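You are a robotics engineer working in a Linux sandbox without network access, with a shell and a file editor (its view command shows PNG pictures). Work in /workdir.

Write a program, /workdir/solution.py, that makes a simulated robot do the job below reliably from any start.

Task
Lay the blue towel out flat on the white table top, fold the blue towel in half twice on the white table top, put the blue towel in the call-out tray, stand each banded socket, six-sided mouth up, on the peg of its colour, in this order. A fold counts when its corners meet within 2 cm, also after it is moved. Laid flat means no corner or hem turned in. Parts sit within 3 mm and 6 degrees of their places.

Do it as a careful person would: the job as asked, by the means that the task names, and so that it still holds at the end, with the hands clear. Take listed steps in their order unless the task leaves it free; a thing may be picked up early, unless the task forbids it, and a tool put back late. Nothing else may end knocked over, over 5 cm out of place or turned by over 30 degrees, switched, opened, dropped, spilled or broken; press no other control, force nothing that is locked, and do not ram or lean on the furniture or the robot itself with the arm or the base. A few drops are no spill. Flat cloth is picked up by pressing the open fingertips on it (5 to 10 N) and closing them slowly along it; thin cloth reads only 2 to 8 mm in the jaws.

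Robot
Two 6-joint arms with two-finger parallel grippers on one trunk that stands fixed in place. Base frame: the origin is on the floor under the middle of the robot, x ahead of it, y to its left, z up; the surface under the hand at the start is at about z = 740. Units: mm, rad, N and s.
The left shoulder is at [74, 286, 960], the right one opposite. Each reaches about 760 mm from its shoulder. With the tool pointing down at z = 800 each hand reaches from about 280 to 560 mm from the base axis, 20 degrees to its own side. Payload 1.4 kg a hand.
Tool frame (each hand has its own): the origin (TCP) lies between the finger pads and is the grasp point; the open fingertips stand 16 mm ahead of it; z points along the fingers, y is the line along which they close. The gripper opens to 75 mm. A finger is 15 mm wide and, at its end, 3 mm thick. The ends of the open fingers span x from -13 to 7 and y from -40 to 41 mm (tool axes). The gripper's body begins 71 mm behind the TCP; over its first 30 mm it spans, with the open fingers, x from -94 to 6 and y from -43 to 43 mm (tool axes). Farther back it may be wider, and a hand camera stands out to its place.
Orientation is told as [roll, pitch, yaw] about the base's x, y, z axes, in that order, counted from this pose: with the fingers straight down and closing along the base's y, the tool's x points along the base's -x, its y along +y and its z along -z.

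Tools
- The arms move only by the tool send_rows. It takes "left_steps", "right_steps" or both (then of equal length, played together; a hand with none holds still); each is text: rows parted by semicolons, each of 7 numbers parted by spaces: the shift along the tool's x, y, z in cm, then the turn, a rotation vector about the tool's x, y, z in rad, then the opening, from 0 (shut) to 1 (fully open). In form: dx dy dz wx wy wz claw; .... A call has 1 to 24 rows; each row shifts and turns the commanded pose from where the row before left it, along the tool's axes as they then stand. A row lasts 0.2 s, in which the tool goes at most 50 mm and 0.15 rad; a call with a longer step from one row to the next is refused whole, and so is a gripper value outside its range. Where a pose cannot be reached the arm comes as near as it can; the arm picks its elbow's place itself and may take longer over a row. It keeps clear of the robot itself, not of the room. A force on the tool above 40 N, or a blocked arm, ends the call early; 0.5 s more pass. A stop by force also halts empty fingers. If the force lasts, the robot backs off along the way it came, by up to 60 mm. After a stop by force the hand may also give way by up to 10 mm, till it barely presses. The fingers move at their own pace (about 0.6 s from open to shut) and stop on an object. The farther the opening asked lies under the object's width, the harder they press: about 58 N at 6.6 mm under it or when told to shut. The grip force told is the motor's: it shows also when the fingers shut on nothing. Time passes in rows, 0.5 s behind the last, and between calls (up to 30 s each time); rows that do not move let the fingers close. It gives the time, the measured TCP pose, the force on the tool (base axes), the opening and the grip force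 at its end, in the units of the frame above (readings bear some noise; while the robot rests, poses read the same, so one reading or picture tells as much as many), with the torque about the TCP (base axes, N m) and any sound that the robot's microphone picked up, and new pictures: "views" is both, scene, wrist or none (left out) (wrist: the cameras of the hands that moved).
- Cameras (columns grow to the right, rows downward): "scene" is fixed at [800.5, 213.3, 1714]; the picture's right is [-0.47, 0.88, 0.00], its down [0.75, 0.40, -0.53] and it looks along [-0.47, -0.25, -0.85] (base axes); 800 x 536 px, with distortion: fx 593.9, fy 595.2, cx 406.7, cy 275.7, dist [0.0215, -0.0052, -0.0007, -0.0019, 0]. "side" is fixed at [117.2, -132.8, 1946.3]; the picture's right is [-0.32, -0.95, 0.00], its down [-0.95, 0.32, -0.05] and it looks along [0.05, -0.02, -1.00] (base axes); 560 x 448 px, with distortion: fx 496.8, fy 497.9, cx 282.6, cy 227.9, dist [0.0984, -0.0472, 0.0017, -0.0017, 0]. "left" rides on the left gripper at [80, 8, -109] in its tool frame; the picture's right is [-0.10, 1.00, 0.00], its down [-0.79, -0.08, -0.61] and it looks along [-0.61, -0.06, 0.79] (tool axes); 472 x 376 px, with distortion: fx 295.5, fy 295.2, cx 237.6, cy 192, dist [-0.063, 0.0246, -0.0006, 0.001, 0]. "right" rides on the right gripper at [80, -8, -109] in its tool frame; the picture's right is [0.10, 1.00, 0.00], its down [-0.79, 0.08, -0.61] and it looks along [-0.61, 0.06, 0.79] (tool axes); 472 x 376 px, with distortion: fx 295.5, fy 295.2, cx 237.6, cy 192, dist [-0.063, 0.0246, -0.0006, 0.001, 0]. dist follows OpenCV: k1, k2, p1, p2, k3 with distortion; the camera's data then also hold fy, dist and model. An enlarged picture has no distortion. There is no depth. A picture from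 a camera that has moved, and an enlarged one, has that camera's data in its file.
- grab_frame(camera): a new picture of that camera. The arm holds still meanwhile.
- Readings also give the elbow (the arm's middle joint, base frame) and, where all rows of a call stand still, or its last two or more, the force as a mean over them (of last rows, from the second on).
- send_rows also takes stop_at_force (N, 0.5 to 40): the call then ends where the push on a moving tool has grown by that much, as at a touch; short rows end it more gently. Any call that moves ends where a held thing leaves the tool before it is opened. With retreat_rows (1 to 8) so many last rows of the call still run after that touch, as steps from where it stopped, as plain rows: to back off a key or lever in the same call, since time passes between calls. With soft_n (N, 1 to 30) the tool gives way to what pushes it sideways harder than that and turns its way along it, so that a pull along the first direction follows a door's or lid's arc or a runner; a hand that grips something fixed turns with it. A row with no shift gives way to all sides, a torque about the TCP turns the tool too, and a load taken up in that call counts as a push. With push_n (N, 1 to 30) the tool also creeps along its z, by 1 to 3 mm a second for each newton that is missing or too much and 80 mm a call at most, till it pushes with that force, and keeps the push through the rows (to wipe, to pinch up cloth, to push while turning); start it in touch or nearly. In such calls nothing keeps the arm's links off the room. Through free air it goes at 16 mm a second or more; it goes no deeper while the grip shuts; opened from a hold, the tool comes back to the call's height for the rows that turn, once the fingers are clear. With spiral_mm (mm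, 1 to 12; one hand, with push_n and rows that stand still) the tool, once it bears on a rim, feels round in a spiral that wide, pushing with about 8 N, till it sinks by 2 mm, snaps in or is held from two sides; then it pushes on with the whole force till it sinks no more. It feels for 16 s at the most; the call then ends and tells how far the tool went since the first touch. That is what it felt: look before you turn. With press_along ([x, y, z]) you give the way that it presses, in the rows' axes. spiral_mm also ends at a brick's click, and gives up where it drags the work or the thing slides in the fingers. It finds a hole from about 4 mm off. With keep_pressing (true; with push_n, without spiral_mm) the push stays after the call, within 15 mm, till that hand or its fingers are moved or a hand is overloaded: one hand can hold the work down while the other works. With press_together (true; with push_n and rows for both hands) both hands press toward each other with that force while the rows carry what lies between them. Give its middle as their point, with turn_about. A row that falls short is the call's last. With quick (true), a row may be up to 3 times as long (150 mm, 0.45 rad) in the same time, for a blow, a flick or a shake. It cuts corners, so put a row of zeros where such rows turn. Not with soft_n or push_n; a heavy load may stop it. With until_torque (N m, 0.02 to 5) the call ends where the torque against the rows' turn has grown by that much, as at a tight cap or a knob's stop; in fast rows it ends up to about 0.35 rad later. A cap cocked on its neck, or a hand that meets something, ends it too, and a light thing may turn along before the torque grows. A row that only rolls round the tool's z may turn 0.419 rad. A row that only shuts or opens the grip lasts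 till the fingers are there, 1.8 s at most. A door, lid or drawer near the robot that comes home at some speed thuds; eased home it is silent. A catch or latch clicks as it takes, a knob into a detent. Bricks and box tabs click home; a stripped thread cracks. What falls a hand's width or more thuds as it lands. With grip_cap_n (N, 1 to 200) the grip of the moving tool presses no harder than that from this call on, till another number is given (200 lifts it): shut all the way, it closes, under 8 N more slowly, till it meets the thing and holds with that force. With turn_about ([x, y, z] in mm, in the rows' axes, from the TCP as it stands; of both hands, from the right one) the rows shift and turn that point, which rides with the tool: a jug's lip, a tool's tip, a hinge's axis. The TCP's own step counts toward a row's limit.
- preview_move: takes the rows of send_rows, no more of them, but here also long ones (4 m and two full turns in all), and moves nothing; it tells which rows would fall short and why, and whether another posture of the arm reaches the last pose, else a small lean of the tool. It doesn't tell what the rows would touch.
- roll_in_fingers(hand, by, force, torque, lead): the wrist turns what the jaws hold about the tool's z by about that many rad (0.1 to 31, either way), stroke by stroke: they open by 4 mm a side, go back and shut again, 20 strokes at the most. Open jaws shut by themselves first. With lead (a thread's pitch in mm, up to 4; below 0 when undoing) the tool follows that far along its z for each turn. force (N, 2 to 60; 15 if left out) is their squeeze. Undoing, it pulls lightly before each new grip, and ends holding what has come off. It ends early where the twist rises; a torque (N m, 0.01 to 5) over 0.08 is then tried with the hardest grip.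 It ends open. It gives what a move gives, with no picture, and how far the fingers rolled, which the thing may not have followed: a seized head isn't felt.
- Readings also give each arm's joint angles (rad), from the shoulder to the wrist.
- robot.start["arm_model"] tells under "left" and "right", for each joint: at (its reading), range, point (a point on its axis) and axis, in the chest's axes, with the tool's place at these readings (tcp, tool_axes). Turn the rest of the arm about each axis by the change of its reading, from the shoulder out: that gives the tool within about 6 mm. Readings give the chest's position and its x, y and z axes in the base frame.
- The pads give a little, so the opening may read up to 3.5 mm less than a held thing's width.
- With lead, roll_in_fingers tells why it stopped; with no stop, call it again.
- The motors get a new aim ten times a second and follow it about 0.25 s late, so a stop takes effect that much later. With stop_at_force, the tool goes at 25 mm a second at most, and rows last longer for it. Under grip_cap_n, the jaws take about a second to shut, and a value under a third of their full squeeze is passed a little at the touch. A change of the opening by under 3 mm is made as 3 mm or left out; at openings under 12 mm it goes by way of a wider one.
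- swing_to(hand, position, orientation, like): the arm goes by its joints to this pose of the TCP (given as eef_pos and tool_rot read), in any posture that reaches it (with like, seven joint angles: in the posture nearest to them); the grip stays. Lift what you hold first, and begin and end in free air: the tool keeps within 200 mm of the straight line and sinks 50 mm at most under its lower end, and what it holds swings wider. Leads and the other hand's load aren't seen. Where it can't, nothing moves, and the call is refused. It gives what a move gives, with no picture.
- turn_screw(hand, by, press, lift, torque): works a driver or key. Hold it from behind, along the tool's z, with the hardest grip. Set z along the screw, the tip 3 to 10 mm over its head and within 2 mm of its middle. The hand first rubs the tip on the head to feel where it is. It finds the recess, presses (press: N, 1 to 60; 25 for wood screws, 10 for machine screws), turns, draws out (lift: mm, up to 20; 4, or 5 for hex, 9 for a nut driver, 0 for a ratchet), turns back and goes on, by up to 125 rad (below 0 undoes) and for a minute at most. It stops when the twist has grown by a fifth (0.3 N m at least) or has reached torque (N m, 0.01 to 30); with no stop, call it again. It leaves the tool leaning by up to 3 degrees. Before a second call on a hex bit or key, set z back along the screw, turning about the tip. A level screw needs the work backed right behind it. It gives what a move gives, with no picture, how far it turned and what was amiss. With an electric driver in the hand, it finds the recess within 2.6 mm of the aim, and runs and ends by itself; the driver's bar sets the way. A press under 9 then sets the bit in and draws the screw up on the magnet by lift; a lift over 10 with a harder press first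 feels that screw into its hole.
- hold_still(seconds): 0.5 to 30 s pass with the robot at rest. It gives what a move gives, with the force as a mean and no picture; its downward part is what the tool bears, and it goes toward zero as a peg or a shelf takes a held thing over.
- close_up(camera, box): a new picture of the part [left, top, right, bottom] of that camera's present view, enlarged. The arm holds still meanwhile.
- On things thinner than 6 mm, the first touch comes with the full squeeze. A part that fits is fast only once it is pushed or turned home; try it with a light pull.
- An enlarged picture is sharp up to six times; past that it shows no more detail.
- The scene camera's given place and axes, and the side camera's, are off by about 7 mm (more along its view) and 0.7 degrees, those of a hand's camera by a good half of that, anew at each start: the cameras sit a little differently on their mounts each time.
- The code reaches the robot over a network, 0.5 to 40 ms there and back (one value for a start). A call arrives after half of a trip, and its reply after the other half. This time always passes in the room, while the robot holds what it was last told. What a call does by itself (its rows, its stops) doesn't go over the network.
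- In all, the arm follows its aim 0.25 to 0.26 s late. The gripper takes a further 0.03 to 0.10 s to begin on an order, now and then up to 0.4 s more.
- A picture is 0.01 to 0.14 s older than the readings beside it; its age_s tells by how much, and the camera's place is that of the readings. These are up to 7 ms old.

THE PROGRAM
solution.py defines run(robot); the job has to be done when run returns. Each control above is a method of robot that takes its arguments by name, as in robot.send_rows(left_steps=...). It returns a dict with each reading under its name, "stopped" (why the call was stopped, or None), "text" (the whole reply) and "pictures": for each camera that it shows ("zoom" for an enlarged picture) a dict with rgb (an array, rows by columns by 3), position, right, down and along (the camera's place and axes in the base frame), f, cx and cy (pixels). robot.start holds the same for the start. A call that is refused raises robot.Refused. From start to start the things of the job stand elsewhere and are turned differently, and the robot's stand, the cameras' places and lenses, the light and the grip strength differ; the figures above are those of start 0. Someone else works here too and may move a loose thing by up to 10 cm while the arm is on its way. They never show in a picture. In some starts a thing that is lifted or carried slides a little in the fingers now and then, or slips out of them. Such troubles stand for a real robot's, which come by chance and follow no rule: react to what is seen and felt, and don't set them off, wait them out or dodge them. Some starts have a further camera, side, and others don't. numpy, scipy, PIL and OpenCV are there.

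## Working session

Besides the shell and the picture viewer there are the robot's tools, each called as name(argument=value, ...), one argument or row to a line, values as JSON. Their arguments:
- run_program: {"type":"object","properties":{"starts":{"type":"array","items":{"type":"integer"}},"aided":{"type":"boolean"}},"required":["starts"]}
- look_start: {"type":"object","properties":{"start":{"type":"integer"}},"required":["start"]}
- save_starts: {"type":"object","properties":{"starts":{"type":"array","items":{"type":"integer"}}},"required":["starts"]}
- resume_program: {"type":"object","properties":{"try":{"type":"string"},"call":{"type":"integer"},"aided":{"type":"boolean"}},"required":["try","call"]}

Start 0 reads:
clock: 0.0
left_eef_pos: [272.0, 33.9, 957.1]
left_tool_rot: [0.0, -0.005, -0.002]
left_force: [0.5, -0.3, -0.7]
left_wrist_torque: [-0.02, -0.01, 0.02]
left_opening: 75.0
left_gripper_force: 0.1
left_joint angles: [0.806, 0.374, 0.0, 1.471, 1.293, 1.574, 0.805]
left_elbow: [140.1, 216.0, 1205.9]
right_eef_pos: [367.9, -327.9, 957.0]
right_tool_rot: [0.004, -0.002, 0.003]
right_force: [-0.5, 0.4, 0.2]
right_wrist_torque: [0.02, 0.0, 0.01]
right_opening: 75.0
right_gripper_force: 0.1
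right_joint angles: [-0.08, 0.311, 0.0, 1.557, 1.272, 1.567, -0.084]
right_elbow: [160.1, -308.0, 1210.9]
chest position: [-0.1, 0.0, 960.0]
chest axes: [[1.0, 0.0, 0.0], [0.0, 1.0, 0.0], [0.0, 0.0, 1.0]]
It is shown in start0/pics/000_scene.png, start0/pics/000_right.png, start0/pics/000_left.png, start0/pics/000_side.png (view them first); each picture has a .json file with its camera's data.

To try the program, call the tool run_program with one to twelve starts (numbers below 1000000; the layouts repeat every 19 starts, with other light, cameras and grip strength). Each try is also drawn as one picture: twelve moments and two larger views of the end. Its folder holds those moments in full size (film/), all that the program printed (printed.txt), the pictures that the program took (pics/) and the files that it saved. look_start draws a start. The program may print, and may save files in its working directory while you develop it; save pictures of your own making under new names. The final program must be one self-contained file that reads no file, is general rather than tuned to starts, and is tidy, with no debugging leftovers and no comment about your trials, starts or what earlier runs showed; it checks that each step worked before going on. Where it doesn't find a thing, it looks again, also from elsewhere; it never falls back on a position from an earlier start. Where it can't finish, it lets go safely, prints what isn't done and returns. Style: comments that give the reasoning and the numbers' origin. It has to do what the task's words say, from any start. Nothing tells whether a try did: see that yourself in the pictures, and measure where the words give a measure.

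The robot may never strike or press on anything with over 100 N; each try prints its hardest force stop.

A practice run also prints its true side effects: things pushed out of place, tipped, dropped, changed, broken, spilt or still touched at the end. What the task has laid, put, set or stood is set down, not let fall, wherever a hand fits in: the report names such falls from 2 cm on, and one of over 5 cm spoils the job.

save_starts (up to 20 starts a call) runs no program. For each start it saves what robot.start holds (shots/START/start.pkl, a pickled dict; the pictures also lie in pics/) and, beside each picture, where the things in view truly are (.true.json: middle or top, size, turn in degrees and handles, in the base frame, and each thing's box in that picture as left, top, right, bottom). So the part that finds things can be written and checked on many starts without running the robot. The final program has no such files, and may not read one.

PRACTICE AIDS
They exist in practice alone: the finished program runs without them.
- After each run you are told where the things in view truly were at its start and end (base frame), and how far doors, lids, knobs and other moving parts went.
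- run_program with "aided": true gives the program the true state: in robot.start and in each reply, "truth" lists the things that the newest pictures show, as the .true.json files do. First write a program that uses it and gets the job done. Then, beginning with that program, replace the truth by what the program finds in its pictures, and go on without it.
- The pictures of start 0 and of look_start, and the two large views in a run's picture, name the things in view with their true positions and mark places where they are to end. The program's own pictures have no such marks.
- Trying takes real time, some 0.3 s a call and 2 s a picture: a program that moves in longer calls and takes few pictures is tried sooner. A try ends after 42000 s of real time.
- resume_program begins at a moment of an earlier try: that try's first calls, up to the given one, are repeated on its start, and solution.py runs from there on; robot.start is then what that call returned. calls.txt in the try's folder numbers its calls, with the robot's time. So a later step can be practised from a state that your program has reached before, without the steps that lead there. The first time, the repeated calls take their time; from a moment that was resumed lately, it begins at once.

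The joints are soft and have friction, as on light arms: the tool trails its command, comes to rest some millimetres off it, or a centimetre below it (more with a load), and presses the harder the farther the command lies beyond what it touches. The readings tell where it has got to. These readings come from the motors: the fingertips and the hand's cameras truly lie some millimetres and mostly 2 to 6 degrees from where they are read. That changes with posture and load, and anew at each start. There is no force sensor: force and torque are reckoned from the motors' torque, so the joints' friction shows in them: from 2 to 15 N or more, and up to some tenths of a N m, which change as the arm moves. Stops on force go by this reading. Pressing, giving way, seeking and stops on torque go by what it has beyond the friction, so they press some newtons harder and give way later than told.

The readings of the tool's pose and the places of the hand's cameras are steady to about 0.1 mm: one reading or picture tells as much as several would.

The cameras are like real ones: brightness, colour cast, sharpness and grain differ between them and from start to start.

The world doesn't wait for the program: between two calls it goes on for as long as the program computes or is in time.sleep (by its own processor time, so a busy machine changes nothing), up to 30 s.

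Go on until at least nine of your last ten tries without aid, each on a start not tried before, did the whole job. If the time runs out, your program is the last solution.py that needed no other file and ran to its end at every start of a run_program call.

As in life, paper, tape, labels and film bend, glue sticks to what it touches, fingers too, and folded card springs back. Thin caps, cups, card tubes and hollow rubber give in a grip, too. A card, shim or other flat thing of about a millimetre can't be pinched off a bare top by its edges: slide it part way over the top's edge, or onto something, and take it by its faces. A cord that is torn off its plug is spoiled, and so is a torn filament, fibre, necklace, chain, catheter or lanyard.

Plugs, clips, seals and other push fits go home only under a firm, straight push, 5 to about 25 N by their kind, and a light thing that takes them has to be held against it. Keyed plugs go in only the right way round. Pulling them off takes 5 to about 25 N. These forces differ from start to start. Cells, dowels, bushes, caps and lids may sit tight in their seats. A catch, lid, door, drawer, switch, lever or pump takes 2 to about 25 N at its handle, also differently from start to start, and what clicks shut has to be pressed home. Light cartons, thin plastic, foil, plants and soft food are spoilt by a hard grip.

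```bash
cd /workdir; ls -laR . | head -50; nproc; free -g; python3 -c "import cv2, scipy, numpy; print(cv2.__version__, scipy.__version__, numpy.__version__)"; python3 --version
```

```text
.:
total 16
drwxr-xr-x  4 agent agent 4096 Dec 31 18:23 .
drwxr-xr-x 22 root  root  4096 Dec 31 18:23 ..
drwxr-xr-x  2 agent agent 4096 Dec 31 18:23 pics
drwxr-xr-x  3 agent agent 4096 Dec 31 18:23 start0

./pics:
total 8
drwxr-xr-x 2 agent agent 4096 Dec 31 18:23 .
drwxr-xr-x 4 agent agent 4096 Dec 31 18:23 ..

./start0:
total 12
drwxr-xr-x 3 agent agent 4096 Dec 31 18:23 .
drwxr-xr-x 4 agent agent 4096 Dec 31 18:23 ..
drwxr-xr-x 2 agent agent 4096 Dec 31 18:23 pics

./start0/pics:
total 1416
drwxr-xr-x 2 agent agent   4096 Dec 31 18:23 .
drwxr-xr-x 3 agent agent   4096 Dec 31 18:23 ..
-rw-r--r-- 1 agent agent    273 Jan  1  1970 000_left.json
-rw-r--r-- 1 agent agent 236388 Jan  1  1970 000_left.png
-rw-r--r-- 1 agent agent    272 Jan  1  1970 000_right.json
-rw-r--r-- 1 agent agent 235671 Jan  1  1970 000_right.png
-rw-r--r-- 1 agent agent    275 Jan  1  1970 000_scene.json
-rw-r--r-- 1 agent agent 619005 Jan  1  1970 000_scene.png
-rw-r--r-- 1 agent agent    277 Jan  1  1970 000_side.json
-rw-r--r-- 1 agent agent 327553 Jan  1  1970 000_side.png
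2
               total        used        free      shared  buff/cache   available
Mem:               3           0           3           0           0           3
Swap:              0           0           0
4.12.0 1.16.1 2.3.5
Python 3.13.15
```

View /workdir/start0/pics/000_scene.png

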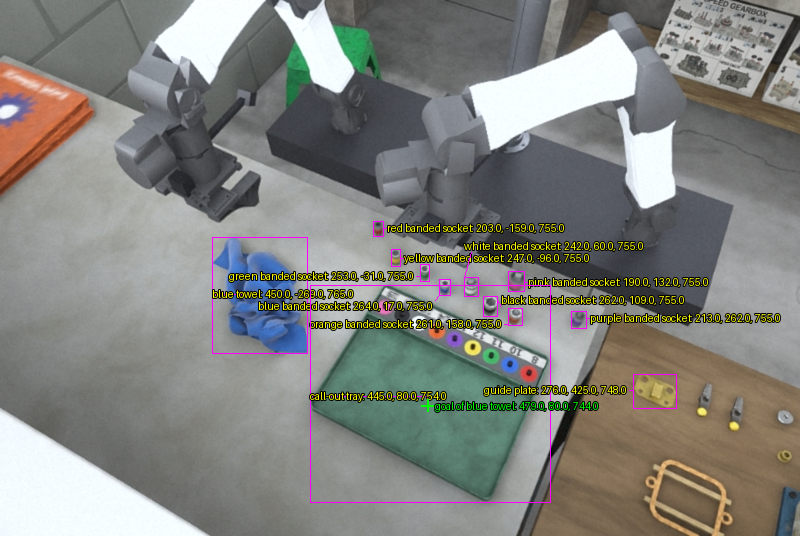

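View /workdir/start0/pics/000_side.png

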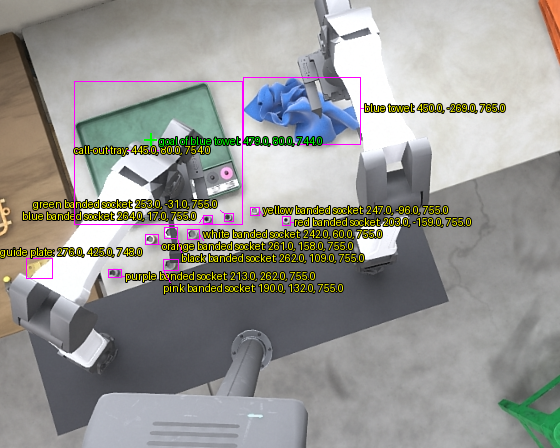

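View /workdir/start0/pics/000_left.png

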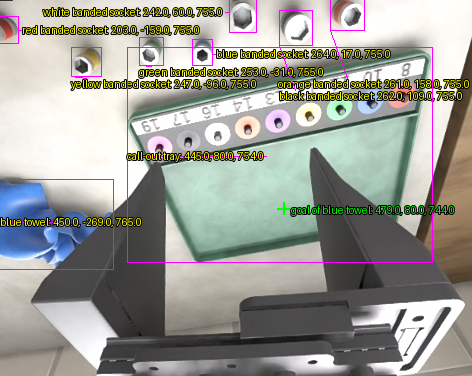

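View /workdir/start0/pics/000_right.png

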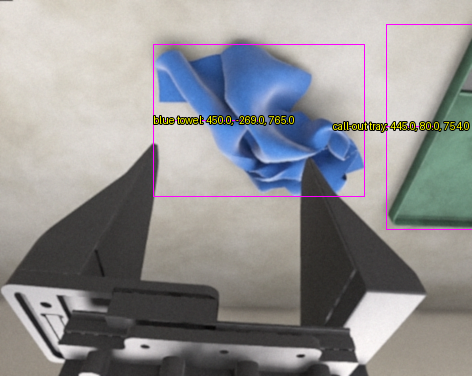

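save_starts(
  starts=[0,1,2,3,4,5,6,7,8,9,10,11,12,13,14,15,16,17,18],
)

```text
shots/0: start.pkl, pics/000_scene.true.json, pics/000_right.true.json, pics/000_left.true.json, pics/000_side.true.json
shots/1: start.pkl, pics/000_scene.true.json, pics/000_right.true.json, pics/000_left.true.json, pics/000_side.true.json
shots/2: start.pkl, pics/000_scene.true.json, pics/000_right.true.json, pics/000_left.true.json, pics/000_side.true.json
shots/3: start.pkl, pics/000_scene.true.json, pics/000_right.true.json, pics/000_left.true.json, pics/000_side.true.json
shots/4: start.pkl, pics/000_scene.true.json, pics/000_right.true.json, pics/000_left.true.json, pics/000_side.true.json
shots/5: start.pkl, pics/000_scene.true.json, pics/000_right.true.json, pics/000_left.true.json, pics/000_side.true.json
shots/6: start.pkl, pics/000_scene.true.json, pics/000_right.true.json, pics/000_left.true.json, pics/000_side.true.json
shots/7: start.pkl, pics/000_scene.true.json, pics/000_right.true.json, pics/000_left.true.json, pics/000_side.true.json
shots/8: start.pkl, pics/000_scene.true.json, pics/000_right.true.json, pics/000_left.true.json, pics/000_side.true.json
shots/9: start.pkl, pics/000_scene.true.json, pics/000_right.true.json, pics/000_left.true.json, pics/000_side.true.json
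shots/10: start.pkl, pics/000_scene.true.json, pics/000_right.true.json, pics/000_left.true.json, pics/000_side.true.json
shots/11: start.pkl, pics/000_scene.true.json, pics/000_right.true.json, pics/000_left.true.json, pics/000_side.true.json
shots/12: start.pkl, pics/000_scene.true.json, pics/000_right.true.json, pics/000_left.true.json, pics/000_side.true.json
shots/13: start.pkl, pics/000_scene.true.json, pics/000_right.true.json, pics/000_left.true.json, pics/000_side.true.json
shots/14: start.pkl, pics/000_scene.true.json, pics/000_right.true.json, pics/000_left.true.json, pics/000_side.true.json
shots/15: start.pkl, pics/000_scene.true.json, pics/000_right.true.json, pics/000_left.true.json, pics/000_side.true.json
shots/16: start.pkl, pics/000_scene.true.json, pics/000_right.true.json, pics/000_left.true.json, pics/000_side.true.json
shots/17: start.pkl, pics/000_scene.true.json, pics/000_right.true.json, pics/000_left.true.json, pics/000_side.true.json
shots/18: start.pkl, pics/000_scene.true.json, pics/000_right.true.json, pics/000_left.true.json, pics/000_side.true.json
```

```bash
cd /workdir; cat start0/pics/*.json
```

```text
{"position": [191.0, 41.5, 1066.0], "right": [0.0987, 0.9951, 0.0011], "down": [0.7841, -0.0784, 0.6155], "along": [0.6126, -0.0599, -0.7881], "f": 295.5, "cx": 237.6, "cy": 192.0, "fy": 295.2, "dist": [-0.063, 0.0246, -0.0006, 0.001, 0], "model": "radial", "age_s": 0.015}{"position": [286.5, -336.2, 1066.1], "right": [-0.1005, 0.9949, 0.004], "down": [0.7851, 0.0768, 0.6145], "along": [0.611, 0.0649, -0.7889], "f": 295.5, "cx": 237.6, "cy": 192.0, "fy": 295.2, "dist": [-0.063, 0.0246, -0.0006, 0.001, 0], "model": "radial", "age_s": 0.039}{"position": [800.5, 213.3, 1714.0], "right": [-0.4694, 0.883, 0.0], "down": [0.7491, 0.3983, -0.5294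], "along": [-0.4675, -0.2485, -0.8484], "f": 593.9, "cx": 406.7, "cy": 275.7, "fy": 595.2, "dist": [0.0215, -0.0052, -0.0007, -0.0019, 0], "model": "radial", "age_s": 0.018}{"position": [117.2, -132.8, 1946.3], "right": [-0.3231, -0.9464, 0.0], "down": [-0.9452, 0.3227, -0.0492], "along": [0.0466, -0.0159, -0.9988], "f": 496.8, "cx": 282.6, "cy": 227.9, "fy": 497.9, "dist": [0.0984, -0.0472, 0.0017, -0.0017, 0], "model": "radial", "age_s": 0.044}
```

```bash
cd /workdir; ls shots/0 shots/0/pics; python3 -c "
import pickle,json
s=pickle.load(open('shots/0/start.pkl','rb'))
for k,v in s.items():
    if k=='pictures':
        for c,p in v.items(): print(c,{a:(b if a!='rgb' else b.shape) for a,b in p.items()})
    else: print(k,':',v)
"; cat shots/0/pics/000_scene.true.json
```

```text
shots/0:
pics
start.pkl

shots/0/pics:
000_left.json
000_left.png
000_left.true.json
000_right.json
000_right.png
000_right.true.json
000_scene.json
000_scene.png
000_scene.true.json
000_side.json
000_side.png
000_side.true.json
stopped : None
text : clock: 0.0
left_eef_pos: [272.0, 33.9, 957.1]
left_tool_rot: [0.0, -0.005, -0.002]
left_force: [0.5, -0.3, -0.7]
left_wrist_torque: [-0.02, -0.01, 0.02]
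left_opening: 75.0
left_gripper_force: 0.1
left_joint angles: [0.806, 0.374, 0.0, 1.471, 1.293, 1.574, 0.805]
left_elbow: [140.1, 216.0, 1205.9]
right_eef_pos: [367.9, -327.9, 957.0]
right_tool_rot: [0.004, -0.002, 0.003]
right_force: [-0.5, 0.4, 0.2]
right_wrist_torque: [0.02, 0.0, 0.01]
right_opening: 75.0
right_gripper_force: 0.1
right_joint angles: [-0.08, 0.311, 0.0, 1.557, 1.272, 1.567, -0.084]
right_elbow: [160.1, -308.0, 1210.9]
chest position: [-0.1, 0.0, 960.0]
chest axes: [[1.0, 0.0, 0.0], [0.0, 1.0, 0.0], [0.0, 0.0, 1.0]]
clock : 0.0
left_eef_pos : [272.0, 33.9, 957.1]
left_tool_rot : [0.0, -0.005, -0.002]
left_force : [0.5, -0.3, -0.7]
left_wrist_torque : [-0.02, -0.01, 0.02]
left_opening : 75.0
left_gripper_force : 0.1
left_joint angles : [0.806, 0.374, 0.0, 1.471, 1.293, 1.574, 0.805]
left_elbow : [140.1, 216.0, 1205.9]
right_eef_pos : [367.9, -327.9, 957.0]
right_tool_rot : [0.004, -0.002, 0.003]
right_force : [-0.5, 0.4, 0.2]
right_wrist_torque : [0.02, 0.0, 0.01]
right_opening : 75.0
right_gripper_force : 0.1
right_joint angles : [-0.08, 0.311, 0.0, 1.557, 1.272, 1.567, -0.084]
right_elbow : [160.1, -308.0, 1210.9]
chest position : [-0.1, 0.0, 960.0]
chest axes : [[1.0, 0.0, 0.0], [0.0, 1.0, 0.0], [0.0, 0.0, 1.0]]
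scene {'position': array([ 800.5,  213.3, 1714. ]), 'right': array([-0.4694,  0.883 ,  0.    ]), 'down': array([ 0.7491,  0.3983, -0.5294]), 'along': array([-0.4675, -0.2485, -0.8484]), 'f': 593.9, 'cx': 406.7, 'cy': 275.7, 'fy': 595.2, 'dist': array([ 0.0215, -0.0052, -0.0007, -0.0019,  0.    ]), 'model': 'radial', 'age_s': 0.018, 'rgb': (536, 800, 3)}
right {'position': array([ 286.5, -336.2, 1066.1]), 'right': array([-0.1005,  0.9949,  0.004 ]), 'down': array([0.7851, 0.0768, 0.6145]), 'along': array([ 0.611 ,  0.0649, -0.7889]), 'f': 295.5, 'cx': 237.6, 'cy': 192.0, 'fy': 295.2, 'dist': array([-0.063 ,  0.0246, -0.0006,  0.001 ,  0.    ]), 'model': 'radial', 'age_s': 0.039, 'rgb': (376, 472, 3)}
left {'position': array([ 191. ,   41.5, 1066. ]), 'right': array([0.0987, 0.9951, 0.0011]), 'down': array([ 0.7841, -0.0784,  0.6155]), 'along': array([ 0.6126, -0.0599, -0.7881]), 'f': 295.5, 'cx': 237.6, 'cy': 192.0, 'fy': 295.2, 'dist': array([-0.063 ,  0.0246, -0.0006,  0.001 ,  0.    ]), 'model': 'radial', 'age_s': 0.015, 'rgb': (376, 472, 3)}
side {'position': array([ 117.2, -132.8, 1946.3]), 'right': array([-0.3231, -0.9464,  0.    ]), 'down': array([-0.9452,  0.3227, -0.0492]), 'along': array([ 0.0466, -0.0159, -0.9988]), 'f': 496.8, 'cx': 282.6, 'cy': 227.9, 'fy': 497.9, 'dist': array([ 0.0984, -0.0472,  0.0017, -0.0017,  0.    ]), 'model': 'radial', 'age_s': 0.044, 'rgb': (448, 560, 3)}
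arm_model : {'left': {'at': [0.80582, 0.3728, 0.0, 1.47096, 1.29399, 1.57359, 0.8046], 'range': [[-2.58309, 3.01942], [-1.53589, 2.05949], [0.0, 0.0], [0.03491, 3.05433], [-1.53589, 1.53589], [0.03491, 3.10669], [-2.05949, 2.05949]], 'point': [[60.0, 300.0, -40.9], [73.8, 285.6, 0.0], [73.8, 285.6, 0.0], [140.4, 216.2, 245.9], [315.0, 34.3, 237.6], [342.6, 5.7, 163.7], [315.4, 34.1, 128.3]], 'axis': [[0.0, 0.0, -1.0], [0.7214, 0.6925, 0.0], [0.0, 0.0, 0.0], [0.7214, 0.6925, 0.0], [0.7214, 0.6925, 0.0], [0.6925, -0.7214, 0.0038], [-0.0047, 0.0008, 1.0]], 'slides': [False, False, False, False, False, False, False], 'tcp': [272.0, 34.1, -2.9], 'tool_axes': [[-1.0, 0.0011, -0.0047], [0.0011, 1.0, -0.0007], [0.0047, -0.0008, -1.0]]}, 'right': {'at': [-0.07959, 0.30997, 0.0, 1.55648, 1.27269, 1.56765, -0.08308], 'range': [[-2.58309, 3.01942], [-1.53589, 2.05949], [0.0, 0.0], [0.03491, 3.05433], [-1.53589, 1.53589], [0.03491, 3.10669], [-2.05949, 2.05949]], 'point': [[60.0, -300.0, -40.9], [79.9, -301.6, 0.0], [79.9, -301.6, 0.0], [160.2, -308.0, 251.4], [411.3, -328.0, 237.4], [450.8, -331.1, 163.5], [411.5, -327.9, 128.1]], 'axis': [[0.0, 0.0, 1.0], [0.0794, 0.9968, 0.0], [0.0, 0.0, 0.0], [0.0794, 0.9968, 0.0], [0.0794, 0.9968, 0.0], [-0.9968, 0.0794, -0.0023], [0.0026, 0.003, -1.0]], 'slides': [False, False, False, False, False, False, False], 'tcp': [367.9, -327.7, -3.0], 'tool_axes': [[-1.0, -0.0035, -0.0026], [-0.0035, 1.0, 0.0029], [0.0026, 0.003, -1.0]]}}
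{"time_s": 0.0, "things": [{"name": "blue towel", "centre": [450.0, -269.0, 765.0], "corners": [[350.0, -311.0, 748.0], [417.0, -411.0, 742.0], [523.0, -203.0, 760.0], [493.0, -145.0, 741.0]], "top_z": 815.0, "own_corners": [[493.0, -145.0, 741.0], [457.0, -258.0, 741.0], [417.0, -411.0, 742.0], [390.0, -253.0, 741.0]], "lies_open": 0.21, "box": [212, 237, 307, 353]}, {"name": "white table top", "top": [500.0, -470.0, 740.0], "size": [1520.0, 670.0], "yaw": 90.0}, {"name": "call-out tray", "top": [479.0, 80.0, 744.0], "size": [316.0, 190.0], "yaw": -90.0}, {"name": "red banded socket", "centre": [203.0, -159.0, 755.0], "size": [17.0, 17.0, 30.0], "yaw": -57.0, "tilt": 0, "foot_top_z": [740.0, 770.0], "box": [373, 221, 383, 236]}, {"name": "blue banded socket", "centre": [264.0, 17.0, 755.0], "size": [17.0, 17.0, 30.0], "yaw": 99.0, "tilt": 0, "foot_top_z": [740.0, 770.0], "box": [439, 279, 450, 295]}, {"name": "green banded socket", "centre": [253.0, -31.0, 755.0], "size": [17.0, 17.0, 30.0], "yaw": -4.0, "tilt": 0, "foot_top_z": [740.0, 770.0], "box": [420, 264, 429, 281]}, {"name": "yellow banded socket", "centre": [247.0, -96.0, 755.0], "size": [18.0, 18.0, 30.0], "yaw": -84.0, "tilt": 0, "foot_top_z": [740.0, 770.0], "box": [391, 249, 400, 266]}, {"name": "purple banded socket", "centre": [213.0, 262.0, 755.0], "size": [19.0, 19.0, 30.0], "yaw": 42.0, "tilt": 0, "foot_top_z": [740.0, 770.0], "box": [571, 311, 586, 328]}, {"name": "orange banded socket", "centre": [261.0, 158.0, 755.0], "size": [21.0, 21.0, 30.0], "yaw": -83.0, "tilt": 0, "foot_top_z": [740.0, 770.0], "box": [508, 308, 522, 325]}, {"name": "white banded socket", "centre": [242.0, 60.0, 755.0], "size": [23.0, 23.0, 30.0], "yaw": -63.0, "tilt": 0, "foot_top_z": [740.0, 770.0], "box": [464, 277, 478, 296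]}, {"name": "black banded socket", "centre": [262.0, 109.0, 755.0], "size": [24.0, 24.0, 30.0], "yaw": 71.0, "tilt": 0, "foot_top_z": [740.0, 770.0], "box": [483, 296, 497, 316]}, {"name": "pink banded socket", "centre": [190.0, 132.0, 755.0], "size": [27.0, 27.0, 30.0], "yaw": -86.0, "tilt": 0, "foot_top_z": [740.0, 770.0], "box": [508, 271, 524, 291]}, {"name": "call-out tray", "centre": [445.0, 80.0, 754.0], "size": [330.0, 270.0, 28.0], "yaw": -90.0, "tilt": 0, "foot_top_z": [740.0, 768.0], "box": [310, 285, 550, 502]}, {"name": "guide plate", "centre": [276.0, 425.0, 748.0], "size": [66.0, 43.0, 16.0], "yaw": -90.0, "tilt": 0, "foot_top_z": [740.0, 756.0], "box": [633, 374, 676, 408]}]}
```

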